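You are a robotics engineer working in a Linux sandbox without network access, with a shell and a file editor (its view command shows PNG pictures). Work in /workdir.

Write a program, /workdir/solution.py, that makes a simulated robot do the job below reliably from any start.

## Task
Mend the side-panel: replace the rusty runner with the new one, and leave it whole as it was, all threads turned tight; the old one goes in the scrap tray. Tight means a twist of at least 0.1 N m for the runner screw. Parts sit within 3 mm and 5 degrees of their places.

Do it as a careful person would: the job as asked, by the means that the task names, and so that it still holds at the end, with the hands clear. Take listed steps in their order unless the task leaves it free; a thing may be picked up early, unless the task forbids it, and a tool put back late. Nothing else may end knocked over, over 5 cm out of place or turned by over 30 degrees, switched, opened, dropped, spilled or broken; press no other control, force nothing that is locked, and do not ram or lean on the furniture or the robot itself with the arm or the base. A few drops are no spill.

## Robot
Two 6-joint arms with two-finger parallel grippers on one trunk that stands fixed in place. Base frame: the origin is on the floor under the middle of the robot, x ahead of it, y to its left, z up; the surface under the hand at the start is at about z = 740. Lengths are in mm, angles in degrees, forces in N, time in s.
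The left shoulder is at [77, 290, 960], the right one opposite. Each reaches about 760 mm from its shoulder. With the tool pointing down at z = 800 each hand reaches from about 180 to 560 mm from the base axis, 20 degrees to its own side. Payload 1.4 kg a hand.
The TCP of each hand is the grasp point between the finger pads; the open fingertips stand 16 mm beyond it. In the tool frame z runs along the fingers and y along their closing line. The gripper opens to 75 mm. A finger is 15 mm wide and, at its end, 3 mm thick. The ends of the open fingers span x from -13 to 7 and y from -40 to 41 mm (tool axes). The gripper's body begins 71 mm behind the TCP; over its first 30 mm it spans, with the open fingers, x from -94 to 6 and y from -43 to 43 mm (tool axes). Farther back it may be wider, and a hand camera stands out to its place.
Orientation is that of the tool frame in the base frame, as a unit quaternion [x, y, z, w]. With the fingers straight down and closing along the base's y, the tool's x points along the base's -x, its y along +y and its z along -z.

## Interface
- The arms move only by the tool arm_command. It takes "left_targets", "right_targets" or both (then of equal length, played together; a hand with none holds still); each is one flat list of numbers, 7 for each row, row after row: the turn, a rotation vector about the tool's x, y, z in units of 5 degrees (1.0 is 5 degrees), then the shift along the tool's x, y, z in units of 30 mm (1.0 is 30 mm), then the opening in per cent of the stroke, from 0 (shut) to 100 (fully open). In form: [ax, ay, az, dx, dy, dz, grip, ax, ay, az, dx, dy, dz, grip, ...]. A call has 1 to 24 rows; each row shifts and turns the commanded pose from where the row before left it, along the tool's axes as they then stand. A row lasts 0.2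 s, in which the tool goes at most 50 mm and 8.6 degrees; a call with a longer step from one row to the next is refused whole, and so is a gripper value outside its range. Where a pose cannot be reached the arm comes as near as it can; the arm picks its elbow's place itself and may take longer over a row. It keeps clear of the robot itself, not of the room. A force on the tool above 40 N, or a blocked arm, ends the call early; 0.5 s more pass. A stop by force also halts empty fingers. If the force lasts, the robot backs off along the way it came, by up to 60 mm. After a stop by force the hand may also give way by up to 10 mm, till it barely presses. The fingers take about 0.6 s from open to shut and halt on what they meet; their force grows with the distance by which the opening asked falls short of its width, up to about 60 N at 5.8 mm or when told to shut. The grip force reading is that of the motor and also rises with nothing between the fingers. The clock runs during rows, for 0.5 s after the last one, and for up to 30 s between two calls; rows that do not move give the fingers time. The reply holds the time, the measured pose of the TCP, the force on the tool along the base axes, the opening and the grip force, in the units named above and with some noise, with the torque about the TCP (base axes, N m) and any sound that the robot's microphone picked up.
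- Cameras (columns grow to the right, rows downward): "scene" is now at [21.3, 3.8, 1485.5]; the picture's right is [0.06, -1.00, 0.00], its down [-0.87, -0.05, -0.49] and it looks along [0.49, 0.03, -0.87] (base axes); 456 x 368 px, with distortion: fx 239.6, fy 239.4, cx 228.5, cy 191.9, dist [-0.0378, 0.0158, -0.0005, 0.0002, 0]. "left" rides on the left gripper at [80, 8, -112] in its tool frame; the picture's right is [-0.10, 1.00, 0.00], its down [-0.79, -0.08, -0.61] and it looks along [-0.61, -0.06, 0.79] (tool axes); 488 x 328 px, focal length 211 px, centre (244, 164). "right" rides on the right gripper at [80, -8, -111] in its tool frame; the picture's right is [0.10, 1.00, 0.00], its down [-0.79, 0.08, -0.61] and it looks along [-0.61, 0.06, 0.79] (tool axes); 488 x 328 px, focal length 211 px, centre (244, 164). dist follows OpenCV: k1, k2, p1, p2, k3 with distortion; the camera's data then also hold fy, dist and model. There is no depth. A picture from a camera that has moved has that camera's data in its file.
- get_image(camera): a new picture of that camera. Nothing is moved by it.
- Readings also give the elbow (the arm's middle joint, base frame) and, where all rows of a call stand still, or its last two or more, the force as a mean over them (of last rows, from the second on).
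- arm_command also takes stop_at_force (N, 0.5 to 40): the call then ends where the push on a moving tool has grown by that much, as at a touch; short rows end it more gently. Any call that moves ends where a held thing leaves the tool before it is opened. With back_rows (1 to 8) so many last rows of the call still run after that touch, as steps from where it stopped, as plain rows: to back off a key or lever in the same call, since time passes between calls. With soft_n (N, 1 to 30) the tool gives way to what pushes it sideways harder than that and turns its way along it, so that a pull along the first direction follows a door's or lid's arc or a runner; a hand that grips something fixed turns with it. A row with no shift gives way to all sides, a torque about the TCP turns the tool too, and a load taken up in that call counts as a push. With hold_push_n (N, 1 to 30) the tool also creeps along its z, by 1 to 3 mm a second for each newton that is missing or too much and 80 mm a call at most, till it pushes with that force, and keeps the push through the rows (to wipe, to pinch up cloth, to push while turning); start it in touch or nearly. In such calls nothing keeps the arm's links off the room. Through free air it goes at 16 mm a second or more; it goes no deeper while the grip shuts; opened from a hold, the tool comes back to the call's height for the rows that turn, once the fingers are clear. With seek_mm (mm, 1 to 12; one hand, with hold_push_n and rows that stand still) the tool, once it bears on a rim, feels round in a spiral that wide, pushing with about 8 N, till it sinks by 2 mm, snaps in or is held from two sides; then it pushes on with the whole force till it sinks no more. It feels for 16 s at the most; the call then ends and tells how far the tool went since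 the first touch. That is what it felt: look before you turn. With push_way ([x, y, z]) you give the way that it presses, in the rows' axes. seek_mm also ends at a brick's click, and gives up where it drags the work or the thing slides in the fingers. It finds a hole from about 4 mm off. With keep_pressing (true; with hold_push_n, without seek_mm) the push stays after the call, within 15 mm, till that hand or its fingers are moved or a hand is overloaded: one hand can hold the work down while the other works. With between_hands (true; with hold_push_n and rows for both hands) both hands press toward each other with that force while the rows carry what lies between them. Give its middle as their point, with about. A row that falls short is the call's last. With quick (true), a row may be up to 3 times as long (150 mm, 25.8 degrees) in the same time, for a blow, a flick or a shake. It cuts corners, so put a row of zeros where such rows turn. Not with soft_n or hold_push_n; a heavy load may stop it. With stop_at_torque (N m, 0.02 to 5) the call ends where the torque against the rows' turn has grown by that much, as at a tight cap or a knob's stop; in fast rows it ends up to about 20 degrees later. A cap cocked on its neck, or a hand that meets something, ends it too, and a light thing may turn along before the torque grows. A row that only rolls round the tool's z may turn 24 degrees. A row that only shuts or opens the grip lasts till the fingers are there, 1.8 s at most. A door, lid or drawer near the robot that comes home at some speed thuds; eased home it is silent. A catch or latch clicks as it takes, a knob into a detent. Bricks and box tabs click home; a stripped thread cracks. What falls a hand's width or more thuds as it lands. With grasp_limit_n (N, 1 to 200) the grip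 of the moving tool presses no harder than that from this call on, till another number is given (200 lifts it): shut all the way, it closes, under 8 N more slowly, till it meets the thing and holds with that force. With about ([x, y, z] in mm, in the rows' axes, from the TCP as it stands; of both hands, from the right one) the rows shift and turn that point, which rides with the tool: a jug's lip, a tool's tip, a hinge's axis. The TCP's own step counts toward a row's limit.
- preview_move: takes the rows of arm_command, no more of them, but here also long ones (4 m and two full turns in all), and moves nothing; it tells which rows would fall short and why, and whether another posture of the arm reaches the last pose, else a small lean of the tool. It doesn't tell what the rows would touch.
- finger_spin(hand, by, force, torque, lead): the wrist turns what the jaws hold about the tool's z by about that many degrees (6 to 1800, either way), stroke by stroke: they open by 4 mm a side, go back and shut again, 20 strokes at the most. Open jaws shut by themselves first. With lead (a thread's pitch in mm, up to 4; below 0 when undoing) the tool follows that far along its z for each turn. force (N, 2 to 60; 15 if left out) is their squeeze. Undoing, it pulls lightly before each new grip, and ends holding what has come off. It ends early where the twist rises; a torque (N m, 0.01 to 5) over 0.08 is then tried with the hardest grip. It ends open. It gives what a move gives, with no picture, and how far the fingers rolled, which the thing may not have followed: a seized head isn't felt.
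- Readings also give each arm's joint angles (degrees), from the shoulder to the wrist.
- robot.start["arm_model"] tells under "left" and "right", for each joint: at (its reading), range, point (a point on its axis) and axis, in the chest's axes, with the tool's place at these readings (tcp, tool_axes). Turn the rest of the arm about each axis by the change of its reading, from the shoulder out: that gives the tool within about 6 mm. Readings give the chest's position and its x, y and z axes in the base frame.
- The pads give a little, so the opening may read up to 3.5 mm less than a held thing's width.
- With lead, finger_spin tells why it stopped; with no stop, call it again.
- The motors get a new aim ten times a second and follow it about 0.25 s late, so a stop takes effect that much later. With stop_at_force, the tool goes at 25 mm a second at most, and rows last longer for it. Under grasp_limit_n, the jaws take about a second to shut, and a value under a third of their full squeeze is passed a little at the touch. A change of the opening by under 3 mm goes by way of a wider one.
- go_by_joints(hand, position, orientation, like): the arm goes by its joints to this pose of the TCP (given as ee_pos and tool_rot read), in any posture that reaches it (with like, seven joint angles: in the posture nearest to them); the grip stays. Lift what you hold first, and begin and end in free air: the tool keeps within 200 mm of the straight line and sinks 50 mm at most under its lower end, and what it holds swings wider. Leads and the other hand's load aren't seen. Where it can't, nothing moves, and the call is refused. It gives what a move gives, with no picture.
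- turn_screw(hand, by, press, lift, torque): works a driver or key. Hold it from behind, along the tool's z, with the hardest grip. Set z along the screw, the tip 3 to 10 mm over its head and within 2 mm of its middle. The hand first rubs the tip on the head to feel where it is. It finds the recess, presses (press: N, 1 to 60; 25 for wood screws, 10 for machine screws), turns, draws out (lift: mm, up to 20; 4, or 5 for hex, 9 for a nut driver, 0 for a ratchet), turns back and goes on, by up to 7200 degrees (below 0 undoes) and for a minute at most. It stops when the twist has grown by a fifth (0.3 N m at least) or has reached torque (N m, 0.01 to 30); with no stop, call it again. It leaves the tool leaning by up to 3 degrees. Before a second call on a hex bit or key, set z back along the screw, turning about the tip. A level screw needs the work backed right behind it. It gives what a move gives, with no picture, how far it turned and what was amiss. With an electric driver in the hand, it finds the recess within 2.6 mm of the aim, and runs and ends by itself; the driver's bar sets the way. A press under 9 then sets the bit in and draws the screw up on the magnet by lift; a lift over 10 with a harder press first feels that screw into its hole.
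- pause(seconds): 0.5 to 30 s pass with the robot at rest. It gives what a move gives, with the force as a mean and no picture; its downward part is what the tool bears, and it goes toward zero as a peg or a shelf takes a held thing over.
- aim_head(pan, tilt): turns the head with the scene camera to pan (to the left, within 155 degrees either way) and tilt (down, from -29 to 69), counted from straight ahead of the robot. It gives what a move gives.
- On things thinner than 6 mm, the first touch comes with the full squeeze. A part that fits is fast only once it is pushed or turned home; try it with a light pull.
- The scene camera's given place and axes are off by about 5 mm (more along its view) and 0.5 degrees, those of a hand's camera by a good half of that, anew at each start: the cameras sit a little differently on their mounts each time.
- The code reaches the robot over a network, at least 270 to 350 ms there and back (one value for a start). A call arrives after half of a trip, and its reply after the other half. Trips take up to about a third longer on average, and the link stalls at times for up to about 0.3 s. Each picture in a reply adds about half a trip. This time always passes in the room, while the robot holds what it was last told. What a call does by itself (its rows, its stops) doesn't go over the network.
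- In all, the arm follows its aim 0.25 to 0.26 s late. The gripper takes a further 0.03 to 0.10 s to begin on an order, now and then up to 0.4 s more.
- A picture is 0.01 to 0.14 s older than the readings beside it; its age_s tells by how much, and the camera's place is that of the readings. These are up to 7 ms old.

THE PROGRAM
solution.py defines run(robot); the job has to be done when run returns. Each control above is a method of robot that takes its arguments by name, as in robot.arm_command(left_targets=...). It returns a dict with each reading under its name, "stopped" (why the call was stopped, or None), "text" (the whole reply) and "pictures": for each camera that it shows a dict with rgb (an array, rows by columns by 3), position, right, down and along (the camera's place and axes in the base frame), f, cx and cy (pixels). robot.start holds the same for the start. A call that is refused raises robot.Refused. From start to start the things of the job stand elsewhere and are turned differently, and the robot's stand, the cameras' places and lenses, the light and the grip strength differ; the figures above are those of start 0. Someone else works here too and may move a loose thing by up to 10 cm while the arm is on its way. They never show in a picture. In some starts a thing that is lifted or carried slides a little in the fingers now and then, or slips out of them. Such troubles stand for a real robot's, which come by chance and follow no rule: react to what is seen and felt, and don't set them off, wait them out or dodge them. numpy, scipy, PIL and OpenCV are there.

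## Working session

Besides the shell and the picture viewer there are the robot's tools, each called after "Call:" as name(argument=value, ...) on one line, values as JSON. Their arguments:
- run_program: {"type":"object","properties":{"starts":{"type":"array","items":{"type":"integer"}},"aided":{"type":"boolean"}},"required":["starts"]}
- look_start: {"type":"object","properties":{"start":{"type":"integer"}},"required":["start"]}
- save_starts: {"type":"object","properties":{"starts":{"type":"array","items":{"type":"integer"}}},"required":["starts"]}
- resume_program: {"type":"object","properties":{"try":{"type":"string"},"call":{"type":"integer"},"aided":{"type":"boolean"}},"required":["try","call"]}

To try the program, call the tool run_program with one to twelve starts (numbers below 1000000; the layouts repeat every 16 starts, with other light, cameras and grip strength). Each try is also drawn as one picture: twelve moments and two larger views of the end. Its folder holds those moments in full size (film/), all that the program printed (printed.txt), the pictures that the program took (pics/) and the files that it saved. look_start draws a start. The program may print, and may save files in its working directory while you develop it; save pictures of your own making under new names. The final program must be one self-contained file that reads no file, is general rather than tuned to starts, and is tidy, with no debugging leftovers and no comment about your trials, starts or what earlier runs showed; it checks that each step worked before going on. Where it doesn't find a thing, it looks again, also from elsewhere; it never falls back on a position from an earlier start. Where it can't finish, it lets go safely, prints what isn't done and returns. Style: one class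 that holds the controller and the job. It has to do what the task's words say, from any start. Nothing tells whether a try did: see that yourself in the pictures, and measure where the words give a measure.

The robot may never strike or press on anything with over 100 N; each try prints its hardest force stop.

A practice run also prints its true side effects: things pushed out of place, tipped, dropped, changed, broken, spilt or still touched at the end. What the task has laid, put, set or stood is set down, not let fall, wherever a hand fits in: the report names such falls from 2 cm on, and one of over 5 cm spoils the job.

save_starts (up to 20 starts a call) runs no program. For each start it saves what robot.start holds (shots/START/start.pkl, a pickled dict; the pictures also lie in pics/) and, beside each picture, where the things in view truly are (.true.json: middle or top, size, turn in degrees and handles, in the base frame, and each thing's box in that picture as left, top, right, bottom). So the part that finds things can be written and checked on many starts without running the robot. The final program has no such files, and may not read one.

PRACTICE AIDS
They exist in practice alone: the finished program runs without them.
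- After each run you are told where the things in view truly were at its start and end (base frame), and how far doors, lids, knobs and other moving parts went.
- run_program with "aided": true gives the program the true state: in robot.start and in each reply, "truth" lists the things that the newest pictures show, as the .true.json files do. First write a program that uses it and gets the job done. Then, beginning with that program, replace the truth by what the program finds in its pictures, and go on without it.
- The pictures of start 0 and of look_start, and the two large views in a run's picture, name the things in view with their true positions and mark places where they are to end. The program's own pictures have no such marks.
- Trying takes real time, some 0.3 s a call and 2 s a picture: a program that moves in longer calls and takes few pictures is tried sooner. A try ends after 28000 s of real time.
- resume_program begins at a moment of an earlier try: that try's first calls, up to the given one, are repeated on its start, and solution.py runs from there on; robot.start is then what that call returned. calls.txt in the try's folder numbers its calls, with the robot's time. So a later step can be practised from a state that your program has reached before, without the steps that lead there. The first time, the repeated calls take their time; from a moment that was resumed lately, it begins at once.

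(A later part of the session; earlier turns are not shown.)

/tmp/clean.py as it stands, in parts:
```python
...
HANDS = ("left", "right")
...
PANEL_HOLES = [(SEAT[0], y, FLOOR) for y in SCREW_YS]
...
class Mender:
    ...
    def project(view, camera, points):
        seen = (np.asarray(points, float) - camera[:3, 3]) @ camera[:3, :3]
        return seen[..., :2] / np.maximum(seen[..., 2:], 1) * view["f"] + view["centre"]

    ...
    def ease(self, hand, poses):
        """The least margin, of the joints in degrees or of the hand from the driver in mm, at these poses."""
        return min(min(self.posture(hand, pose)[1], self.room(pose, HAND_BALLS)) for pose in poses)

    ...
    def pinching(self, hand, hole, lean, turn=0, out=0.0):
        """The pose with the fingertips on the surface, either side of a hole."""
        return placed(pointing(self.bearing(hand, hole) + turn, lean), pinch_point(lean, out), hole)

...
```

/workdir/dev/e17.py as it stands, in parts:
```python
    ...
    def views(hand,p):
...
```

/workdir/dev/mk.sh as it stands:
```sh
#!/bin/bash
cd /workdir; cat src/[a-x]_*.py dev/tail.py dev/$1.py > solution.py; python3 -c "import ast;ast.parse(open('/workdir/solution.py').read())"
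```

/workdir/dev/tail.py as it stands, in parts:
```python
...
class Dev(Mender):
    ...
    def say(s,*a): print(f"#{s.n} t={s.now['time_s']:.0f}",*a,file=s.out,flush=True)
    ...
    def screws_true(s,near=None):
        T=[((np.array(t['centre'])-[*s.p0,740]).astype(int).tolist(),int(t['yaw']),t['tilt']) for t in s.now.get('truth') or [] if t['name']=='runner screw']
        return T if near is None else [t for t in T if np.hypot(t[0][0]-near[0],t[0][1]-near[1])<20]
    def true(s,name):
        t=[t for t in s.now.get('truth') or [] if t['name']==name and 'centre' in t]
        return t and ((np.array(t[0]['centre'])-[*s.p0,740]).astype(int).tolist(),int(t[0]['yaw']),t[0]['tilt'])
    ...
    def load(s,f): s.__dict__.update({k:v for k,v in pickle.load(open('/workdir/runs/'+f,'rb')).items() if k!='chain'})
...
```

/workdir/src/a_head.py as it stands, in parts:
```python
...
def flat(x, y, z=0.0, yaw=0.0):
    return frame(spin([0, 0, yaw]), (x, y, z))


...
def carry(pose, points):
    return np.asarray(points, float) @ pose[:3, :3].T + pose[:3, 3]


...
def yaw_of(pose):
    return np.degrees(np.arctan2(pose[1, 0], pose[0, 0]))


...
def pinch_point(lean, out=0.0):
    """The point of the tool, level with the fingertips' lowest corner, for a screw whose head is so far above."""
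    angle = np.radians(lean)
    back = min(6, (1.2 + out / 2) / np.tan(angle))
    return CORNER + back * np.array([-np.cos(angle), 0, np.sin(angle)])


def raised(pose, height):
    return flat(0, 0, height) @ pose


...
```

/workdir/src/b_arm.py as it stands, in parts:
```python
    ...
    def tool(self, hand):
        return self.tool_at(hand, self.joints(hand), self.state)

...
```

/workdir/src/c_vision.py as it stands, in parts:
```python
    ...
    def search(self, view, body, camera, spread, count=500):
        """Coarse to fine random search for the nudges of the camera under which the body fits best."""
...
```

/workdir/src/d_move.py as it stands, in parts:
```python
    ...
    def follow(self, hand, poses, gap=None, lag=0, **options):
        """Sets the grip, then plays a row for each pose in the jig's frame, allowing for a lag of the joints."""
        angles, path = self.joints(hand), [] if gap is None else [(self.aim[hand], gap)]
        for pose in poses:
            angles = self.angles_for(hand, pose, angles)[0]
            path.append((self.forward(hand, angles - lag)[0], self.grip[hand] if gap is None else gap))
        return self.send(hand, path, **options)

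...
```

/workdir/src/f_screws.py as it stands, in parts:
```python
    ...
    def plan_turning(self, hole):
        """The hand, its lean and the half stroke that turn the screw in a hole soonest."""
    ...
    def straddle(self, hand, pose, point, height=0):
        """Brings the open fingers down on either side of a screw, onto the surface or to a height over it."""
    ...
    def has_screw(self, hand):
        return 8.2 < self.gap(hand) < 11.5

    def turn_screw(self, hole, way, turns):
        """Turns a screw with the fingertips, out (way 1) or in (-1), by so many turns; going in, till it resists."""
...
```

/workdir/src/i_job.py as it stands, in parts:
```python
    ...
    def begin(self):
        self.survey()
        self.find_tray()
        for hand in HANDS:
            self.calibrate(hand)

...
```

Call:
run_program(starts=[101,109,102,97,80,92], aided=true)

```text
start 101: the program ran to its end; ended at 783 s after 311 calls; force stops 0; side effects: none; picture: runs/028_start101/film.png
truly, at the start (base frame, mm): runner middle [465.0, -309.0, 746.0], turned 7.0 degrees; rusty runner middle [465.0, -70.0, 773.0], turned -90.0 degrees; scrap tray top [512.0, 288.0, 744.0], turned 13.0 degrees; oak side-panel middle [490.0, -70.0, 766.0], turned -90.0 degrees; electric cross screwdriver middle [649.0, -185.0, 899.0], turned -110.0 degrees; cross screwdriver middle [411.0, -433.0, 755.0], turned 6.0 degrees; tool block middle [648.0, -185.0, 775.0], turned -110.0 degrees; scrap tray middle [512.0, 288.0, 754.0], turned 13.0 degrees
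truly, at the end (base frame, mm): runner middle [465.0, -309.0, 746.0], turned 7.0 degrees; runner screw middle [465.0, 35.0, 765.0], turned 109.0 degrees; runner screw middle [465.0, -155.0, 765.0], turned 163.0 degrees; rusty runner middle [465.0, -70.0, 773.0], turned -90.0 degrees; oak side-panel middle [490.0, -70.0, 766.0], turned -90.0 degrees; scrap tray middle [512.0, 288.0, 754.0], turned 13.0 degrees; cross screwdriver middle [411.0, -433.0, 755.0], turned 6.0 degrees; tool block middle [648.0, -185.0, 775.0], turned -110.0 degrees; electric cross screwdriver shaft middle [648.0, -185.0, 795.0], turned to -0.0 degrees (shut 0.0, open 360.0); way bar (green end pushed in: it drives in; red: o middle [653.0, -186.0, 848.0], slid to -5.0 (shut -5.0, open 5.0); electric cross screwdriver middle [649.0, -185.0, 899.0], turned -110.0 degrees; leaflet middle [780.0, 109.0, 873.0], turned -90.0 degrees
truly, parts that move: electric cross screwdriver shaft turns from 0 (shut) to 360 (open) degrees: -0 at the start, -0 to -0 on the way, -0 at the end; way bar (green end pushed in: it drives in; red: o slides from -5 (shut) to 5 (open) mm: -5 at the start, -5 to -5 on the way, -5 at the end
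real s 1147

start 109: the program ran to its end; ended at 701 s after 292 calls; force stops 0; side effects: none; picture: runs/028_start109/film.png
truly, at the start (base frame, mm): runner middle [611.0, -330.0, 746.0], turned -4.0 degrees; rusty runner middle [515.0, -70.0, 773.0], turned -90.0 degrees; scrap tray top [522.0, 280.0, 744.0], turned 7.0 degrees; oak side-panel middle [540.0, -70.0, 766.0], turned -90.0 degrees; cross screwdriver middle [547.0, -458.0, 755.0], turned -35.0 degrees; scrap tray middle [522.0, 280.0, 754.0], turned 7.0 degrees
truly, at the end (base frame, mm): runner middle [611.0, -330.0, 746.0], turned -4.0 degrees; runner screw middle [515.0, 35.0, 765.0], turned -168.0 degrees; runner screw middle [515.0, -60.0, 765.0], turned -142.0 degrees; rusty runner middle [515.0, -70.0, 773.0], turned -90.0 degrees; scrap tray top [522.0, 280.0, 744.0], turned 7.0 degrees; oak side-panel middle [540.0, -70.0, 766.0], turned -90.0 degrees; scrap tray middle [522.0, 280.0, 754.0], turned 7.0 degrees; electric cross screwdriver shaft middle [699.0, -147.0, 795.0], turned to -0.0 degrees (shut 0.0, open 360.0); tool block middle [699.0, -147.0, 775.0], turned -112.0 degrees; way bar (green end pushed in: it drives in; red: o middle [704.0, -149.0, 848.0], slid to -5.0 (shut -5.0, open 5.0); electric cross screwdriver middle [700.0, -147.0, 899.0], turned -112.0 degrees; leaflet middle [843.0, 169.0, 873.0], turned -77.0 degrees; cross screwdriver middle [547.0, -458.0, 755.0], turned -35.0 degrees
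truly, parts that move: electric cross screwdriver shaft turns from 0 (shut) to 360 (open) degrees: -0 at the start, -0 to -0 on the way, -0 at the end; way bar (green end pushed in: it drives in; red: o slides from -5 (shut) to 5 (open) mm: -5 at the start, -5 to -5 on the way, -5 at the end
real s 948

start 102: the program ran to its end; ended at 705 s after 287 calls; force stops 0; side effects: none; picture: runs/028_start102/film.png
truly, at the start (base frame, mm): runner middle [462.0, -306.0, 746.0], turned 7.0 degrees; runner screw middle [465.0, -60.0, 765.0], turned -90.0 degrees; runner screw middle [465.0, -155.0, 765.0], turned -90.0 degrees; rusty runner middle [465.0, -70.0, 773.0], turned -90.0 degrees; scrap tray top [520.0, 283.0, 744.0], turned -22.0 degrees; oak side-panel middle [490.0, -70.0, 766.0], turned -90.0 degrees; electric cross screwdriver middle [658.0, -118.0, 899.0], turned -76.0 degrees; electric cross screwdriver shaft middle [657.0, -118.0, 795.0], turned to -0.0 degrees (shut 0.0, open 360.0); scrap tray middle [520.0, 283.0, 754.0], turned -22.0 degrees; tool block middle [657.0, -118.0, 775.0], turned -76.0 degrees; cross screwdriver middle [609.0, -418.0, 755.0], turned -2.0 degrees
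truly, at the end (base frame, mm): runner middle [462.0, -306.0, 746.0], turned 7.0 degrees; runner screw middle [465.0, 35.0, 765.0], turned 137.0 degrees; runner screw middle [465.0, -60.0, 765.0], turned 150.0 degrees; runner screw middle [465.0, -155.0, 765.0], turned 167.0 degrees; rusty runner middle [465.0, -70.0, 773.0], turned -90.0 degrees; oak side-panel middle [490.0, -70.0, 766.0], turned -90.0 degrees; tool block middle [657.0, -118.0, 775.0], turned -76.0 degrees; electric cross screwdriver shaft middle [657.0, -118.0, 795.0], turned to -0.0 degrees (shut 0.0, open 360.0); scrap tray middle [520.0, 283.0, 754.0], turned -22.0 degrees; way bar (green end pushed in: it drives in; red: o middle [662.0, -117.0, 848.0], slid to -5.0 (shut -5.0, open 5.0); electric cross screwdriver middle [658.0, -118.0, 899.0], turned -76.0 degrees; leaflet middle [862.0, 78.0, 873.0], turned -89.0 degrees; cross screwdriver middle [609.0, -418.0, 755.0], turned -2.0 degrees
truly, parts that move: electric cross screwdriver shaft turns from 0 (shut) to 360 (open) degrees: -0 at the start, -0 to -0 on the way, -0 at the end; way bar (green end pushed in: it drives in; red: o slides from -5 (shut) to 5 (open) mm: -5 at the start, -5 to -5 on the way, -5 at the end
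real s 1020

start 97: the program ran to its end; ended at 762 s after 309 calls; force stops 0; side effects: none; picture: runs/028_start97/film.png
truly, at the start (base frame, mm): runner middle [475.0, -277.0, 746.0], turned -4.0 degrees; rusty runner middle [415.0, -20.0, 773.0], turned -90.0 degrees; scrap tray top [429.0, 306.0, 744.0], turned -7.0 degrees; oak side-panel middle [440.0, -20.0, 766.0], turned -90.0 degrees; electric cross screwdriver middle [576.0, -147.0, 899.0], turned -84.0 degrees; scrap tray middle [429.0, 306.0, 754.0], turned -7.0 degrees; tool block middle [575.0, -147.0, 775.0], turned -84.0 degrees; cross screwdriver middle [424.0, -392.0, 755.0], turned 5.0 degrees
truly, at the end (base frame, mm): runner middle [475.0, -277.0, 746.0], turned -4.0 degrees; runner screw middle [415.0, 85.0, 765.0], turned 138.0 degrees; runner screw middle [415.0, -105.0, 765.0], turned 150.0 degrees; rusty runner middle [415.0, -20.0, 773.0], turned -90.0 degrees; scrap tray top [429.0, 306.0, 744.0], turned -7.0 degrees; oak side-panel middle [440.0, -20.0, 766.0], turned -90.0 degrees; scrap tray middle [429.0, 306.0, 754.0], turned -7.0 degrees; cross screwdriver middle [424.0, -392.0, 755.0], turned 5.0 degrees; tool block middle [575.0, -147.0, 775.0], turned -84.0 degrees; electric cross screwdriver shaft middle [576.0, -147.0, 795.0], turned to -0.0 degrees (shut 0.0, open 360.0); way bar (green end pushed in: it drives in; red: o middle [581.0, -146.0, 848.0], slid to -5.0 (shut -5.0, open 5.0); electric cross screwdriver middle [576.0, -147.0, 899.0], turned -84.0 degrees; leaflet middle [763.0, 305.0, 873.0], turned -105.0 degrees
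truly, parts that move: way bar (green end pushed in: it drives in; red: o slides from -5 (shut) to 5 (open) mm: -5 at the start, -5 to -5 on the way, -5 at the end; electric cross screwdriver shaft turns from 0 (shut) to 360 (open) degrees: -0 at the start, -0 to -0 on the way, -0 at the end
real s 1116

start 80: the program ran to its end; ended at 738 s after 302 calls; force stops 0; side effects: runner rusty is still touched; picture: runs/028_start80/film.png
truly, at the start (base frame, mm): runner middle [450.0, -258.0, 746.0], turned 176.0 degrees; rusty runner middle [415.0, -20.0, 773.0], turned -90.0 degrees; scrap tray top [433.0, 336.0, 744.0], turned 6.0 degrees; oak side-panel middle [440.0, -20.0, 766.0], turned -90.0 degrees; electric cross screwdriver middle [591.0, -21.0, 899.0], turned -111.0 degrees; scrap tray middle [433.0, 336.0, 754.0], turned 6.0 degrees; cross screwdriver middle [394.0, -402.0, 755.0], turned -34.0 degrees; tool block middle [590.0, -21.0, 775.0], turned -111.0 degrees
truly, at the end (base frame, mm): runner middle [450.0, -258.0, 746.0], turned 176.0 degrees; runner screw middle [415.0, 85.0, 765.0], turned 120.0 degrees; rusty runner middle [415.0, -20.0, 773.0], turned -90.0 degrees; oak side-panel middle [440.0, -20.0, 766.0], turned -90.0 degrees; tool block middle [590.0, -21.0, 775.0], turned -111.0 degrees; electric cross screwdriver middle [591.0, -21.0, 899.0], turned -111.0 degrees; scrap tray middle [433.0, 336.0, 754.0], turned 6.0 degrees; cross screwdriver middle [394.0, -402.0, 755.0], turned -34.0 degrees; leaflet middle [722.0, 334.0, 873.0], turned -84.0 degrees
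truly, parts that move: way bar (green end pushed in: it drives in; red: o slides from -5 (shut) to 5 (open) mm: -5 at the start, -5 to -5 on the way, -5 at the end; electric cross screwdriver shaft turns from 0 (shut) to 360 (open) degrees: -0 at the start, -0 to -0 on the way, -0 at the end
real s 1086

start 92: the program ran to its end; ended at 749 s after 297 calls; force stops 0; side effects: none; picture: runs/028_start92/film.png
truly, at the start (base frame, mm): runner middle [472.0, -238.0, 746.0], turned 3.0 degrees; runner screw middle [415.0, -105.0, 765.0], turned -90.0 degrees; rusty runner middle [415.0, -20.0, 773.0], turned -90.0 degrees; scrap tray top [431.0, 336.0, 744.0], turned -15.0 degrees; oak side-panel middle [440.0, -20.0, 766.0], turned -90.0 degrees; cross screwdriver middle [527.0, -405.0, 755.0], turned 13.0 degrees; scrap tray middle [431.0, 336.0, 754.0], turned -15.0 degrees; electric cross screwdriver middle [594.0, -98.0, 899.0], turned -121.0 degrees; way bar (green end pushed in: it drives in; red: o middle [598.0, -101.0, 848.0], slid to -5.0 (shut -5.0, open 5.0); tool block middle [593.0, -98.0, 775.0], turned -121.0 degrees
truly, at the end (base frame, mm): runner middle [472.0, -238.0, 746.0], turned 3.0 degrees; runner screw middle [415.0, 85.0, 765.0], turned 147.0 degrees; rusty runner middle [415.0, -20.0, 773.0], turned -90.0 degrees; oak side-panel middle [440.0, -20.0, 766.0], turned -90.0 degrees; scrap tray middle [431.0, 336.0, 754.0], turned -15.0 degrees; tool block middle [593.0, -98.0, 775.0], turned -121.0 degrees; electric cross screwdriver shaft middle [593.0, -98.0, 795.0], turned to -0.0 degrees (shut 0.0, open 360.0); way bar (green end pushed in: it drives in; red: o middle [598.0, -101.0, 848.0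], slid to -5.0 (shut -5.0, open 5.0); electric cross screwdriver middle [594.0, -98.0, 899.0], turned -121.0 degrees; cross screwdriver middle [527.0, -405.0, 755.0], turned 13.0 degrees; leaflet middle [754.0, 251.0, 873.0], turned -103.0 degrees
truly, parts that move: way bar (green end pushed in: it drives in; red: o slides from -5 (shut) to 5 (open) mm: -5 at the start, -5 to -5 on the way, -5 at the end; electric cross screwdriver shaft turns from 0 (shut) to 360 (open) degrees: -0 at the start, -0 to -0 on the way, -0 at the end
real s 1058
```

```bash
cd /workdir; grep -h "SOUND" runs/028_*/out.txt; cat > dev/seq.py <<'E'
import re,glob,sys,numpy as np
for d in sorted(glob.glob(f'/workdir/runs/{sys.argv[1]}_*')):
    for n,part in enumerate(open(d+'/out.txt').read().split('SCREW')[1:]):
        print(d[-3:],n,part.split('\n')[0].split(')')[-3 if 0 else 0][:0],end=' ')
        for k,g in enumerate(part.split('GRIP')[1:]):
            y0=int(re.search(r'\[\(\[.*?\], (-?\d+),',g)[1])
            S=np.array([(float(a),float(b),float(gp),float(t),int(y)) for a,b,gp,t,y in re.findall(r'STEP (\S+) (\S+) (\S+) (\S+) \[\(\[.*?\], (-?\d+),',g)])
            a=(-90-np.r_[y0,S[:,4]]+120)%360-120
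            print('|%3d>'%a[0],' '.join('%3d:%02d'%(x,t*100) for x,t in zip(a[1:],S[:,3])),end='')
        print()
E
python3 dev/seq.py 028
```

```text
101 0  |-102> -52:05  -3:07  46:19  91:20| 91>  92:18  92:17  94:17  94:26| 94> 105:18 105:16 105:20 105:14|105> 106:24 106:17 108:13 109:04|108> 109:14 109:26 110:19 110:09|110> 111:25 111:31 114:26 114:15
101 1  | 46>  76:12 109:18 113:18 114:24|114> 114:33 117:40 120:28 121:30|121> 124:14 127:15 130:14 132:34|132> 134:10 136:17 139:07 139:11|139> 140:20 142:18 145:17 147:21|147> 148:25 150:08 153:25 155:28
101 2  | 12>  37:37  38:25  39:30  40:22| 40>  46:12  90:18 137:26 145:26|144> 146:20 146:16 147:30 147:36|147> 147:14 149:15 152:15 152:30|151> 152:20 152:15 152:09 156:31|156> 157:20 157:08 157:20 161:20
102 0  | 12>  33:10  61:15  86:35  86:15| 86>  87:11  98:14  98:16  98:24| 98>  98:16 101:09 103:12 103:08|102> 104:21 104:13 106:19 106:12|106> 107:17 108:21 108:16 108:15|108> 108:08 108:20 108:13 108:07
102 1  | 23>  62:18  92:17  95:16  95:12| 95>  97:12  99:24  99:14  99:11| 99> 100:08 103:18 106:19 107:14|106> 108:21 109:37 110:21 110:22|110> 111:16 114:24 118:21 118:19|118> 118:22 119:30 122:28 122:27
102 2  | 54>  57:17  89:22 118:20 118:16|118> 120:34 120:12 120:16 120:14|120> 120:22 120:15 123:18 123:11|122> 123:36 124:20 127:20 127:01|127> 128:28 128:16 130:23 130:05|130> 130:27 130:22 131:18 133:16
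109 0  | 25>  43:12  76:21  87:24  88:26| 88>  91:14  93:15  95:10  98:25| 98> 100:12 103:04 105:10 105:07|105> 107:16 111:14 112:15 114:04|114> 114:09 117:16 119:10 121:24|121> 122:19 124:25 127:14 129:22
109 1  | 28>  49:21  50:30| 50>  50:24  50:26| 50>  51:28  51:24| 51>  51:26  52:34| 52>  52:20  52:28| 52>  53:23  53:37
109 2  | 39>  67:18  74:20| 74>  75:08  75:22| 75>  75:09  75:28| 75>  75:07  75:20| 75>  76:12  76:22| 76>  78:00  78:-2
t80 0  |  8>  55:17  81:25 102:14 102:10|101> 101:24 102:25 103:18 103:10|103> 107:19 108:21 108:21 108:23|108> 108:28 108:32 109:18 109:13|109> 115:31 115:45 115:23 115:30|115> 118:30 122:24 127:34 127:38
t80 1  | 45>  73:14  94:30  94:23  95:25| 94>  96:14 101:30 101:18 101:26|101> 104:24 109:27 120:23 120:25|120> 122:10 125:11 129:10 131:18|131> 133:18 136:16 140:21 141:20|141> 144:34 146:18 149:32 150:26
t80 2  | 10>  48:17  49:27  50:30  50:28| 50>  92:17 129:30 129:41 129:15|129> 132:28 132:28 132:36 132:14|131> 131:31 131:37 131:35 131:07|131> 134:20 134:39 134:35 134:18|134> 140:14 140:28 140:28 150:33
t92 0  |198> -113:07 -62:09 -12:09  38:18| 38>  63:21  95:13  97:18  99:07| 98>  99:14 103:24 105:06 105:05|105> 106:22 110:28 113:05 116:17|116> 117:30 119:18 123:19 123:34|123> 126:10 128:13 131:22 133:23
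t92 1  | 55>  62:24 100:26 103:18 103:23|103> 103:19 104:28 106:14 106:22|106> 107:20 109:34 109:23 109:28|109> 109:24 109:34 109:20 109:24|109> 109:24 110:23 110:35 110:24|110> 111:19 111:25 113:28 113:34
t92 2  | 41>  45:21  46:28  65:16  67:14| 67>  67:16  67:21  68:22  96:25| 97> 117:23 119:13 119:18 119:12|119> 121:27 121:21 121:18 121:09|121> 123:28 123:14 123:16 123:08|123> 123:24 123:18 123:17 123:12
t97 0  | 31>  61:27  80:22  81:32  81:28| 81>  92:25  92:15  92:16  92:22| 92>  96:28  97:25  99:20  99:14| 99>  99:16  99:19 100:18 101:14|100> 102:21 107:19 110:15 115:21|115> 118:18 121:19 124:22 127:35
t97 1  | 57>  64:13 106:26 111:24 111:27|111> 111:23 111:25 111:23 111:28|111> 115:14 115:13 115:31 115:42|115> 119:11 119:17 119:23 119:28|119> 123:11 123:12 123:08 123:19|123> 126:14 127:23 127:09 127:20
t97 2  | 69>  89:28  89:30  92:23  96:35| 95>  95:22  96:14  96:20  96:28| 95> 124:35 126:24 126:31 126:09|126> 128:28 128:22 128:35 128:04|128> 130:32 130:24 130:32 130:00|130> 132:25 132:34 132:34 132:06
```

```bash
cd /workdir && grep -h "oak side-panel" -o runs/025_*/printed.txt | head -1; cat > /tmp/m.py <<'E'
import pickle,glob,sys,numpy as np
exec(open('/tmp/clean.py').read())
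class R: pass
for run in ('028_start109','028_start101','028_start102','026_start104'):
    L=pickle.load(open(f'/workdir/runs/{run}/log.pkl','rb'))
    r=R(); r.start=L[0][1]; m=Mender(r)
    k=sorted(glob.glob(f'/workdir/runs/{run}/views.pkl'))[0]
    m.state=pickle.load(open(k,'rb'))[-1]['state']
    print(run,m.state[:4].round())
    for hole in PANEL_HOLES:
        for hand in HANDS:
            for lean in (8,14,18,23):
                e=[m.ease(hand,[m.pinching(hand,hole,lean,t)]) for t in range(-100,101,20)]
                if max(e)>0: print(hole[1],hand,lean,np.round(e).astype(int))
E
python3 /tmp/m.py; python3 - <<'E'
import glob,json,collections
C=collections.defaultdict(set)
for f in glob.glob('/workdir/shots/*/pics/*scene*.true.json')+glob.glob('/workdir/shots/*/*scene*.true.json'):
    s=int(f.split('/')[3]); T=json.load(open(f))
    T=T if isinstance(T,list) else T.get('things',T)
    for t in T:
        if isinstance(t,dict) and t.get('name')=='oak side-panel': C[s%16].add(tuple(t['centre'][:2]))
for k in sorted(C): print(k,C[k])
E
```

```text
028_start109 [539. -68.  -0.  -0.]
-85.0 right 8 [15 26 25 24 23 23 23 24 25 26 17]
-85.0 right 14 [13 28 31 33 34 35 34 33 31 28 15]
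-85.0 right 18 [11 29 34 38 41 42 41 38 34 29 13]
-85.0 right 23 [ 8 30 38 45 48 50 49 45 39 30 11]
10.0 right 8 [ 6  3  1  0 -2 -2 -2  0  1  3  5]
10.0 right 14 [ 2  7 11 14 16 17 16 14 11  7  2]
10.0 right 18 [-2  8 16 21 25 26 25 21 16  9 -1]
10.0 right 23 [-8 10 21 29 34 35 34 30 22 10 -7]
105.0 left 14 [-29 -12  -4   1   3   4   3   1  -4 -12 -29]
105.0 left 18 [-31  -8   4  11  15  16  15  11   3  -9 -31]
105.0 left 23 [-45  -5  11  21  26  28  26  20  11  -6 -46]
105.0 right 23 [-46 -26 -30  -2   6   9   7  -2 -30 -26 -46]
028_start101 [487. -71.  -0.   1.]
-85.0 right 8 [13 33 42 43 44 44 44 44 42 40 20]
-85.0 right 14 [10 31 46 51 53 53 53 51 47 38 17]
-85.0 right 18 [ 8 29 49 56 58 59 58 56 50 36 15]
-85.0 right 23 [ 6 27 49 61 64 63 64 62 54 34 13]
10.0 left 18 [-28 -29  -4   5   9  11   9   4  -4 -29 -28]
10.0 left 23 [-25 -18   5  16  21  23  21  16   5 -19 -25]
10.0 right 8 [13 30 29 28 28 27 28 28 29 30 19]
10.0 right 14 [10 31 35 37 38 39 38 37 35 32 17]
10.0 right 18 [ 9 29 38 42 44 45 45 42 39 34 15]
10.0 right 23 [ 6 28 42 48 52 53 52 48 43 35 13]
105.0 left 8 [16 23 22 21 20 20 20 21 22 23 16]
105.0 left 14 [14 25 28 31 32 32 32 31 28 25 13]
105.0 left 18 [12 27 32 36 39 40 39 36 32 26 12]
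105.0 left 23 [10 28 36 43 47 48 47 43 36 28  9]
105.0 right 14 [-7  0  5  9 11 12 11  9  6  1 -6]
105.0 right 18 [-13   1  11  17  20  22  21  17  12   3 -10]
105.0 right 23 [-29   3  17  25  30  32  31  26  18   6 -18]
028_start102 [484. -70.  -0.   0.]
-85.0 right 8 [12 32 46 47 48 47 48 48 46 41 21]
-85.0 right 14 [10 30 50 55 56 56 56 55 51 38 18]
-85.0 right 18 [ 8 28 49 59 61 62 61 59 54 37 16]
-85.0 right 23 [ 5 26 48 64 62 61 61 64 57 35 13]
10.0 left 18 [-46 -18  -2   6  11  12  11   6  -2 -18 -46]
10.0 left 23 [-28 -13   7  17  23  24  23  17   7 -14 -27]
10.0 right 8 [12 32 33 32 32 31 31 32 33 34 21]
10.0 right 14 [ 9 30 38 40 41 42 42 40 39 36 18]
10.0 right 18 [ 7 28 41 45 47 48 48 45 42 37 16]
10.0 right 23 [ 5 26 45 51 54 56 55 51 46 36 14]
105.0 left 8 [13 24 23 22 21 21 21 22 23 24 19]
105.0 left 14 [11 26 29 31 33 33 33 31 29 26 17]
105.0 left 18 [ 9 28 33 37 40 40 39 37 33 27 15]
105.0 left 23 [ 7 28 37 44 47 49 47 43 37 29 12]
105.0 right 8 [ 6  4  1  0 -2 -2 -2 -1  1  3  5]
105.0 right 14 [ 1  6 11 14 16 16 16 14 11  7  2]
105.0 right 18 [-3  7 15 21 24 26 25 22 17  9 -1]
105.0 right 23 [-10   9  21  29  34  35  34  30  23  11  -5]
026_start104 [442.  31.  -0.  -0.]
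-85.0 left 8 [8 6 4 2 1 1 1 2 4 6 8]
-85.0 left 14 [ 4  9 13 16 18 18 18 16 13  9  4]
-85.0 left 18 [ 1 10 18 23 26 27 26 23 18 10  1]
-85.0 left 23 [-4 12 23 31 35 37 35 31 23 12 -4]
-85.0 right 8 [20 35 37 39 40 39 40 39 37 32 12]
-85.0 right 14 [18 37 42 47 49 49 49 47 42 30 10]
-85.0 right 18 [16 37 46 52 54 55 54 52 45 29  8]
-85.0 right 23 [13 35 49 57 61 62 61 57 49 27  5]
10.0 left 8 [17 32 34 35 35 35 35 35 34 32 15]
10.0 left 14 [15 33 39 43 44 45 44 43 39 33 13]
10.0 left 18 [13 34 42 48 50 51 50 48 42 32 11]
10.0 left 23 [10 32 46 54 57 58 57 54 46 30  8]
10.0 right 8 [15 14 12 11 10 10 10 11 12 14 12]
10.0 right 14 [13 16 20 22 24 24 24 22 20 16 10]
10.0 right 18 [10 18 24 29 32 32 31 29 24 18  8]
10.0 right 23 [ 6 19 29 36 40 41 40 36 29 19  6]
105.0 left 8 [18 38 42 43 44 45 44 43 42 36 15]
105.0 left 14 [15 35 46 51 54 55 54 51 46 33 13]
105.0 left 18 [13 34 49 55 60 61 60 55 49 32 11]
105.0 left 23 [10 32 52 61 58 57 58 61 51 29  8]
105.0 right 23 [-49 -29 -32  -5   4   7   4  -5 -32 -28 -48]
0 {(440.0, -20.0)}
1 {(440.0, -20.0)}
2 {(490.0, -20.0)}
3 {(440.0, -20.0)}
4 {(440.0, 30.0)}
5 {(490.0, -70.0)}
6 {(490.0, -70.0)}
7 {(440.0, 80.0)}
8 {(440.0, 30.0)}
9 {(440.0, -20.0)}
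10 {(540.0, 80.0)}
11 {(490.0, -70.0)}
12 {(440.0, -20.0)}
13 {(540.0, -70.0)}
14 {(490.0, -70.0)}
15 {(440.0, -120.0)}
```

```bash
cd /workdir && python3 - <<'E'
import pickle,numpy as np,cv2
exec(open('/tmp/clean.py').read())
tiles=[]
for run in ('028_start109','028_start101','028_start102','028_start80'):
    V=pickle.load(open(f'/workdir/runs/{run}/views.pkl','rb'))
    row=[]
    for v in V[-6:]:
        view={'f':211,'centre':np.array([244,164])}
        p=Mender.project(view,v['camera'],np.add(PANEL_HOLES[2],(0,0,4)))
        c=cv2.getRectSubPix(v['rgb'],(32,32),(float(p[0]),float(p[1])))
        row.append(cv2.resize(c,None,fx=6,fy=6,interpolation=cv2.INTER_CUBIC))
    tiles.append(np.hstack(row))
cv2.imwrite('/tmp/heads.png',np.vstack(tiles)[...,::-1])
E
```

```text
(no output)
```

View /tmp/heads.png

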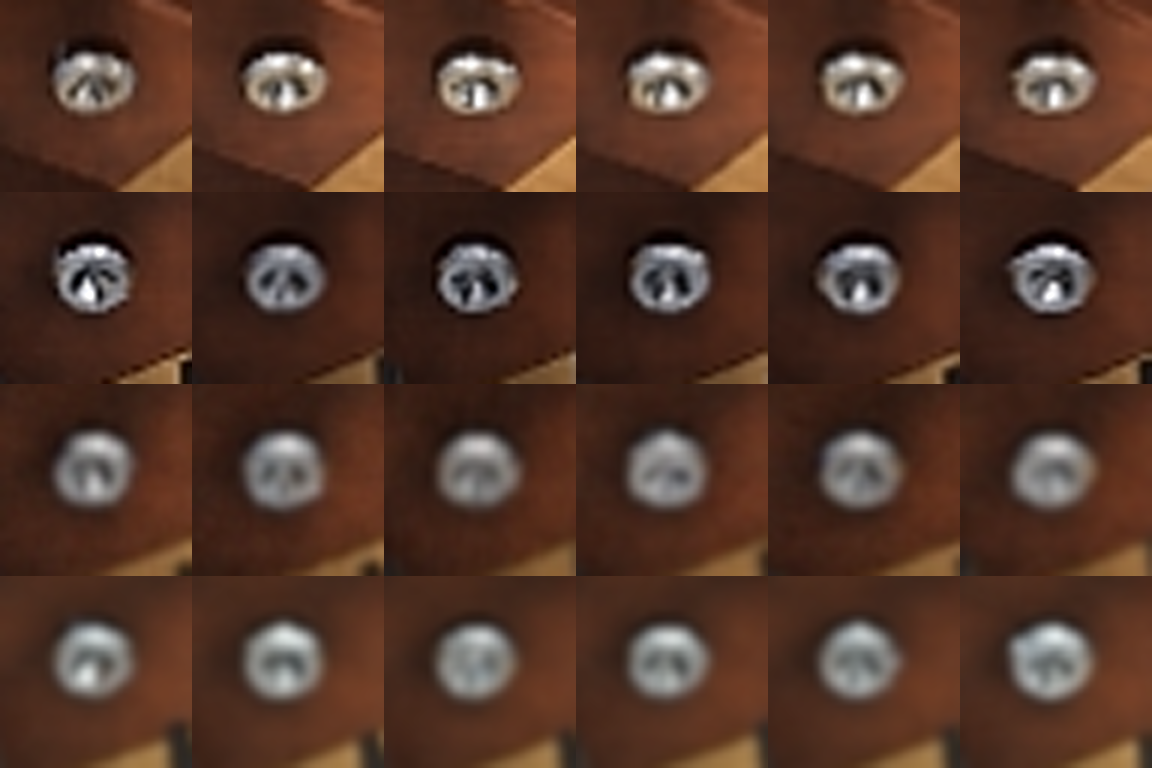

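```bash
cd /workdir && cat > dev/e22.py <<'E'
def wring(m,hole,per_row,total):
    hand,lean,half=m.plan_turning(hole)
    point,first=pinch_point(lean),m.pinching(hand,hole,lean,half)
    fix,ready,out=np.zeros(3),False,[]
    ang=lambda:[(-90-t[1]+120)%360-120 for t in m.screws_true(hole)]
    for k in range(int(np.ceil(total/2/half))):
        if not ready: m.straddle(hand,first,point)
        if not k: out.append(ang())
        way=lambda n:[raised(m.pinching(hand,hole,lean,half-t),-6) for t in np.linspace(0,2*half,int(2*half/n)+2)]
        m.follow(hand,way(per_row)[1:],0,quick=True)
        ready=m.has_screw(hand)
        out.append((ang(),m.now[hand+'_wrist_torque'][2],ready))
        back=way(25)[:-1][::-1]
        back=[flat(*fix*(j+1)/len(back))@p for j,p in enumerate(back)]
        m.follow(hand,back,20,quick=True)
        miss=carry(m.tool(hand),point)-hole
        fix[:2]-=0.3*np.clip(miss[:2],-5,5)
        along=miss@flat(0,0,0,yaw_of(first))[:3,0]
        ready=ready and miss[2]<1.2 and abs(along)<4.5
    m.say('WRING',per_row,lean,half,out)
def job(m):
    m.begin()
    for n,hole in enumerate(PANEL_HOLES):
        for k in range(4):
            m.turn_screw(hole,1,m.rng.uniform(0.9,1.3))
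            m.say('UNDONE',m.screws_true(hole))
            for _ in range(3):
                m.turn_screw(hole,-1,m.screws[hole]+0.7)
                if m.screws[hole]<0.6: break
            wring(m,hole,(25,9.5)[k%2],800)
            m.screws[hole]=0.0
E
dev/mk.sh e22
```

```text
(no output)
```

Call:
run_program(starts=[109,61,77,29,90,74,101,97], aided=true)

```text
start 109: the program ran to its end; ended at 1739 s after 705 calls; force stops 0; side effects: none; picture: runs/029_start109/film.png
truly, at the start (base frame, mm): runner middle [611.0, -330.0, 746.0], turned -4.0 degrees; rusty runner middle [515.0, -70.0, 773.0], turned -90.0 degrees; scrap tray top [522.0, 280.0, 744.0], turned 7.0 degrees; oak side-panel middle [540.0, -70.0, 766.0], turned -90.0 degrees; cross screwdriver middle [547.0, -458.0, 755.0], turned -35.0 degrees; scrap tray middle [522.0, 280.0, 754.0], turned 7.0 degrees
truly, at the end (base frame, mm): runner middle [611.0, -330.0, 746.0], turned -4.0 degrees; runner screw middle [515.0, 35.0, 765.0], turned -165.0 degrees; runner screw middle [515.0, -60.0, 765.0], turned -158.0 degrees; rusty runner middle [515.0, -70.0, 773.0], turned -90.0 degrees; scrap tray top [522.0, 280.0, 744.0], turned 7.0 degrees; oak side-panel middle [540.0, -70.0, 766.0], turned -90.0 degrees; scrap tray middle [522.0, 280.0, 754.0], turned 7.0 degrees; tool block middle [699.0, -147.0, 775.0], turned -112.0 degrees; electric cross screwdriver shaft middle [699.0, -147.0, 795.0], turned to -0.0 degrees (shut 0.0, open 360.0); way bar (green end pushed in: it drives in; red: o middle [704.0, -149.0, 848.0], slid to -5.0 (shut -5.0, open 5.0); electric cross screwdriver middle [700.0, -147.0, 899.0], turned -112.0 degrees; leaflet middle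 [843.0, 169.0, 873.0], turned -77.0 degrees; cross screwdriver middle [547.0, -458.0, 755.0], turned -35.0 degrees
truly, parts that move: electric cross screwdriver shaft turns from 0 (shut) to 360 (open) degrees: -0 at the start, -0 to -0 on the way, -0 at the end; way bar (green end pushed in: it drives in; red: o slides from -5 (shut) to 5 (open) mm: -5 at the start, -5 to -5 on the way, -5 at the end
real s 2252

start 61: the program ran to its end; ended at 1639 s after 688 calls; force stops 1, the hardest at 40 N; side effects: runner rusty is still touched; picture: runs/029_start61/film.png
truly, at the start (base frame, mm): runner middle [611.0, -330.0, 746.0], turned -4.0 degrees; rusty runner middle [515.0, -70.0, 773.0], turned -90.0 degrees; scrap tray top [522.0, 280.0, 744.0], turned 7.0 degrees; oak side-panel middle [540.0, -70.0, 766.0], turned -90.0 degrees; cross screwdriver middle [547.0, -458.0, 755.0], turned -35.0 degrees; electric cross screwdriver middle [700.0, -147.0, 899.0], turned -112.0 degrees; scrap tray middle [522.0, 280.0, 754.0], turned 7.0 degrees; tool block middle [699.0, -147.0, 775.0], turned -112.0 degrees
truly, at the end (base frame, mm): runner middle [611.0, -330.0, 746.0], turned -4.0 degrees; runner screw middle [515.0, 35.0, 765.0], turned 178.0 degrees; runner screw middle [515.0, -60.0, 765.0], turned -167.0 degrees; rusty runner middle [515.0, -70.0, 773.0], turned -90.0 degrees; oak side-panel middle [540.0, -70.0, 766.0], turned -90.0 degrees; scrap tray middle [522.0, 280.0, 754.0], turned 7.0 degrees; tool block middle [699.0, -147.0, 775.0], turned -112.0 degrees; electric cross screwdriver shaft middle [699.0, -147.0, 795.0], turned to -0.0 degrees (shut 0.0, open 360.0); way bar (green end pushed in: it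 drives in; red: o middle [704.0, -149.0, 848.0], slid to -5.0 (shut -5.0, open 5.0); electric cross screwdriver middle [700.0, -147.0, 899.0], turned -112.0 degrees; leaflet middle [843.0, 169.0, 873.0], turned -77.0 degrees; cross screwdriver middle [547.0, -458.0, 755.0], turned -35.0 degrees
truly, parts that move: way bar (green end pushed in: it drives in; red: o slides from -5 (shut) to 5 (open) mm: -5 at the start, -5 to -5 on the way, -5 at the end; electric cross screwdriver shaft turns from 0 (shut) to 360 (open) degrees: -0 at the start, -0 to -0 on the way, -0 at the end
real s 2313

start 77: the program ran to its end; ended at 1586 s after 646 calls; force stops 0; side effects: none; picture: runs/029_start77/film.png
truly, at the start (base frame, mm): runner middle [611.0, -330.0, 746.0], turned -4.0 degrees; rusty runner middle [515.0, -70.0, 773.0], turned -90.0 degrees; scrap tray top [522.0, 280.0, 744.0], turned 7.0 degrees; oak side-panel middle [540.0, -70.0, 766.0], turned -90.0 degrees; scrap tray middle [522.0, 280.0, 754.0], turned 7.0 degrees; electric cross screwdriver middle [700.0, -147.0, 899.0], turned -112.0 degrees; cross screwdriver middle [547.0, -458.0, 755.0], turned -35.0 degrees; tool block middle [699.0, -147.0, 775.0], turned -112.0 degrees
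truly, at the end (base frame, mm): runner middle [611.0, -330.0, 746.0], turned -4.0 degrees; runner screw middle [515.0, 35.0, 765.0], turned -161.0 degrees; runner screw middle [515.0, -60.0, 765.0], turned -159.0 degrees; rusty runner middle [515.0, -70.0, 773.0], turned -90.0 degrees; scrap tray top [522.0, 280.0, 744.0], turned 7.0 degrees; oak side-panel middle [540.0, -70.0, 766.0], turned -90.0 degrees; scrap tray middle [522.0, 280.0, 754.0], turned 7.0 degrees; tool block middle [699.0, -147.0, 775.0], turned -112.0 degrees; electric cross screwdriver shaft middle [699.0, -147.0, 795.0], turned to -0.0 degrees (shut 0.0, open 360.0); way bar (green end pushed in: it drives in; red: o middle [704.0, -149.0, 848.0], slid to -5.0 (shut -5.0, open 5.0); electric cross screwdriver middle [700.0, -147.0, 899.0], turned -112.0 degrees; leaflet middle [843.0, 169.0, 873.0], turned -77.0 degrees; cross screwdriver middle [547.0, -458.0, 755.0], turned -35.0 degrees
truly, parts that move: electric cross screwdriver shaft turns from 0 (shut) to 360 (open) degrees: -0 at the start, -0 to -0 on the way, -0 at the end; way bar (green end pushed in: it drives in; red: o slides from -5 (shut) to 5 (open) mm: -5 at the start, -5 to -5 on the way, -5 at the end
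real s 2136

start 29: the program ran to its end; ended at 1537 s after 653 calls; force stops 0; side effects: none; picture: runs/029_start29/film.png
truly, at the start (base frame, mm): runner middle [611.0, -330.0, 746.0], turned -4.0 degrees; rusty runner middle [515.0, -70.0, 773.0], turned -90.0 degrees; scrap tray top [522.0, 280.0, 744.0], turned 7.0 degrees; scrap tray middle [522.0, 280.0, 754.0], turned 7.0 degrees; oak side-panel middle [540.0, -70.0, 766.0], turned -90.0 degrees; electric cross screwdriver middle [700.0, -147.0, 899.0], turned -112.0 degrees; cross screwdriver middle [547.0, -458.0, 755.0], turned -35.0 degrees
truly, at the end (base frame, mm): runner middle [611.0, -330.0, 746.0], turned -4.0 degrees; runner screw middle [515.0, 35.0, 765.0], turned -171.0 degrees; runner screw middle [515.0, -60.0, 765.0], turned -159.0 degrees; rusty runner middle [515.0, -70.0, 773.0], turned -90.0 degrees; scrap tray top [522.0, 280.0, 744.0], turned 7.0 degrees; oak side-panel middle [540.0, -70.0, 766.0], turned -90.0 degrees; scrap tray middle [522.0, 280.0, 754.0], turned 7.0 degrees; tool block middle [699.0, -147.0, 775.0], turned -112.0 degrees; electric cross screwdriver shaft middle [699.0, -147.0, 795.0], turned to -0.0 degrees (shut 0.0, open 360.0); way bar (green end pushed in: it drives in; red: o middle [704.0, -149.0, 848.0], slid to -5.0 (shut -5.0, open 5.0); electric cross screwdriver middle [700.0, -147.0, 899.0], turned -112.0 degrees; leaflet middle [843.0, 169.0, 873.0], turned -77.0 degrees; cross screwdriver middle [547.0, -458.0, 755.0], turned -35.0 degrees
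truly, parts that move: electric cross screwdriver shaft turns from 0 (shut) to 360 (open) degrees: -0 at the start, -0 to -0 on the way, -0 at the end; way bar (green end pushed in: it drives in; red: o slides from -5 (shut) to 5 (open) mm: -5 at the start, -5 to -5 on the way, -5 at the end
real s 2197

start 90: the program ran to its end; ended at 1809 s after 747 calls; force stops 0; side effects: runner rusty is still touched; picture: runs/029_start90/film.png
truly, at the start (base frame, mm): runner middle [537.0, -171.0, 746.0], turned -4.0 degrees; rusty runner middle [515.0, 80.0, 773.0], turned -90.0 degrees; scrap tray top [519.0, 415.0, 744.0], turned 23.0 degrees; oak side-panel middle [540.0, 80.0, 766.0], turned -90.0 degrees; electric cross screwdriver middle [666.0, -66.0, 899.0], turned -99.0 degrees; scrap tray middle [519.0, 415.0, 754.0], turned 23.0 degrees; cross screwdriver middle [531.0, -293.0, 755.0], turned 7.0 degrees; way bar (green end pushed in: it drives in; red: o middle [670.0, -67.0, 848.0], slid to -5.0 (shut -5.0, open 5.0); tool block middle [665.0, -66.0, 775.0], turned -100.0 degrees
truly, at the end (base frame, mm): runner middle [537.0, -171.0, 746.0], turned -4.0 degrees; runner screw middle [515.0, 185.0, 765.0], turned 145.0 degrees; rusty runner middle [515.0, 80.0, 773.0], turned -90.0 degrees; oak side-panel middle [540.0, 80.0, 766.0], turned -90.0 degrees; scrap tray middle [519.0, 415.0, 754.0], turned 23.0 degrees; tool block middle [665.0, -66.0, 775.0], turned -100.0 degrees; electric cross screwdriver shaft middle [665.0, -66.0, 795.0], turned to -0.0 degrees (shut 0.0, open 360.0); way bar (green end pushed in: it drives in; red: o middle [670.0, -67.0, 848.0], slid to -5.0 (shut -5.0, open 5.0); electric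 cross screwdriver middle [666.0, -66.0, 899.0], turned -99.0 degrees; cross screwdriver middle [531.0, -293.0, 755.0], turned 7.0 degrees; leaflet middle [849.0, 426.0, 873.0], turned -79.0 degrees
truly, parts that move: way bar (green end pushed in: it drives in; red: o slides from -5 (shut) to 5 (open) mm: -5 at the start, -5 to -5 on the way, -5 at the end; electric cross screwdriver shaft turns from 0 (shut) to 360 (open) degrees: -0 at the start, -0 to -0 on the way, -0 at the end
real s 2425

start 74: the program ran to its end; ended at 1670 s after 694 calls; force stops 1, the hardest at 40 N; side effects: runner rusty is still touched; picture: runs/029_start74/film.png
truly, at the start (base frame, mm): runner middle [537.0, -171.0, 746.0], turned -4.0 degrees; rusty runner middle [515.0, 80.0, 773.0], turned -90.0 degrees; cross screwdriver middle [531.0, -293.0, 755.0], turned 7.0 degrees; oak side-panel middle [540.0, 80.0, 766.0], turned -90.0 degrees; scrap tray middle [519.0, 415.0, 754.0], turned 23.0 degrees
truly, at the end (base frame, mm): runner middle [537.0, -171.0, 746.0], turned -4.0 degrees; runner screw middle [515.0, 185.0, 765.0], turned 143.0 degrees; rusty runner middle [515.0, 80.0, 773.0], turned -90.0 degrees; oak side-panel middle [540.0, 80.0, 766.0], turned -90.0 degrees; scrap tray middle [519.0, 415.0, 754.0], turned 23.0 degrees; tool block middle [665.0, -66.0, 775.0], turned -100.0 degrees; electric cross screwdriver shaft middle [665.0, -66.0, 795.0], turned to -0.0 degrees (shut 0.0, open 360.0); way bar (green end pushed in: it drives in; red: o middle [670.0, -67.0, 848.0], slid to -5.0 (shut -5.0, open 5.0); electric cross screwdriver middle [666.0, -66.0, 899.0], turned -99.0 degrees; cross screwdriver middle [531.0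, -293.0, 755.0], turned 7.0 degrees; leaflet middle [849.0, 426.0, 873.0], turned -79.0 degrees
truly, parts that move: way bar (green end pushed in: it drives in; red: o slides from -5 (shut) to 5 (open) mm: -5 at the start, -5 to -5 on the way, -5 at the end; electric cross screwdriver shaft turns from 0 (shut) to 360 (open) degrees: -0 at the start, -0 to -0 on the way, -0 at the end
real s 2174

start 101: the program ran to its end; ended at 1436 s after 545 calls; force stops 0; side effects: none; picture: runs/029_start101/film.png
truly, at the start (base frame, mm): runner middle [465.0, -309.0, 746.0], turned 7.0 degrees; rusty runner middle [465.0, -70.0, 773.0], turned -90.0 degrees; scrap tray top [512.0, 288.0, 744.0], turned 13.0 degrees; oak side-panel middle [490.0, -70.0, 766.0], turned -90.0 degrees; electric cross screwdriver middle [649.0, -185.0, 899.0], turned -110.0 degrees; cross screwdriver middle [411.0, -433.0, 755.0], turned 6.0 degrees; tool block middle [648.0, -185.0, 775.0], turned -110.0 degrees; scrap tray middle [512.0, 288.0, 754.0], turned 13.0 degrees
truly, at the end (base frame, mm): runner middle [465.0, -309.0, 746.0], turned 7.0 degrees; runner screw middle [465.0, 35.0, 765.0], turned 144.0 degrees; runner screw middle [465.0, -155.0, 765.0], turned 176.0 degrees; rusty runner middle [465.0, -70.0, 773.0], turned -90.0 degrees; oak side-panel middle [490.0, -70.0, 766.0], turned -90.0 degrees; cross screwdriver middle [411.0, -433.0, 755.0], turned 6.0 degrees; scrap tray middle [512.0, 288.0, 754.0], turned 13.0 degrees; tool block middle [648.0, -185.0, 775.0], turned -110.0 degrees; electric cross screwdriver shaft middle [648.0, -185.0, 795.0], turned to -0.0 degrees (shut 0.0, open 360.0); way bar (green end pushed in: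 it drives in; red: o middle [653.0, -186.0, 848.0], slid to -5.0 (shut -5.0, open 5.0); electric cross screwdriver middle [649.0, -185.0, 899.0], turned -110.0 degrees; leaflet middle [780.0, 109.0, 873.0], turned -90.0 degrees
truly, parts that move: electric cross screwdriver shaft turns from 0 (shut) to 360 (open) degrees: -0 at the start, -0 to -0 on the way, -0 at the end; way bar (green end pushed in: it drives in; red: o slides from -5 (shut) to 5 (open) mm: -5 at the start, -5 to -5 on the way, -5 at the end
real s 2093

start 97: the program ran to its end; ended at 1420 s after 559 calls; force stops 0; side effects: runner rusty is still touched; picture: runs/029_start97/film.png
truly, at the start (base frame, mm): runner middle [475.0, -277.0, 746.0], turned -4.0 degrees; rusty runner middle [415.0, -20.0, 773.0], turned -90.0 degrees; scrap tray top [429.0, 306.0, 744.0], turned -7.0 degrees; oak side-panel middle [440.0, -20.0, 766.0], turned -90.0 degrees; electric cross screwdriver middle [576.0, -147.0, 899.0], turned -84.0 degrees; scrap tray middle [429.0, 306.0, 754.0], turned -7.0 degrees; tool block middle [575.0, -147.0, 775.0], turned -84.0 degrees; cross screwdriver middle [424.0, -392.0, 755.0], turned 5.0 degrees
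truly, at the end (base frame, mm): runner middle [475.0, -277.0, 746.0], turned -4.0 degrees; runner screw middle [415.0, 85.0, 765.0], turned 126.0 degrees; runner screw middle [415.0, -105.0, 765.0], turned -156.0 degrees; rusty runner middle [415.0, -20.0, 773.0], turned -90.0 degrees; scrap tray top [429.0, 306.0, 744.0], turned -7.0 degrees; oak side-panel middle [440.0, -20.0, 766.0], turned -90.0 degrees; scrap tray middle [429.0, 306.0, 754.0], turned -7.0 degrees; cross screwdriver middle [424.0, -392.0, 755.0], turned 5.0 degrees; tool block middle [575.0, -147.0, 775.0], turned -84.0 degrees; electric cross screwdriver shaft middle [576.0, -147.0, 795.0], turned to -0.0 degrees (shut 0.0, open 360.0); way bar (green end pushed in: it drives in; red: o middle [581.0, -146.0, 848.0], slid to -5.0 (shut -5.0, open 5.0); electric cross screwdriver middle [576.0, -147.0, 899.0], turned -84.0 degrees; leaflet middle [763.0, 305.0, 873.0], turned -105.0 degrees
truly, parts that move: way bar (green end pushed in: it drives in; red: o slides from -5 (shut) to 5 (open) mm: -5 at the start, -5 to -5 on the way, -5 at the end; electric cross screwdriver shaft turns from 0 (shut) to 360 (open) degrees: -0 at the start, -0 to -0 on the way, -0 at the end
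real s 1982
```

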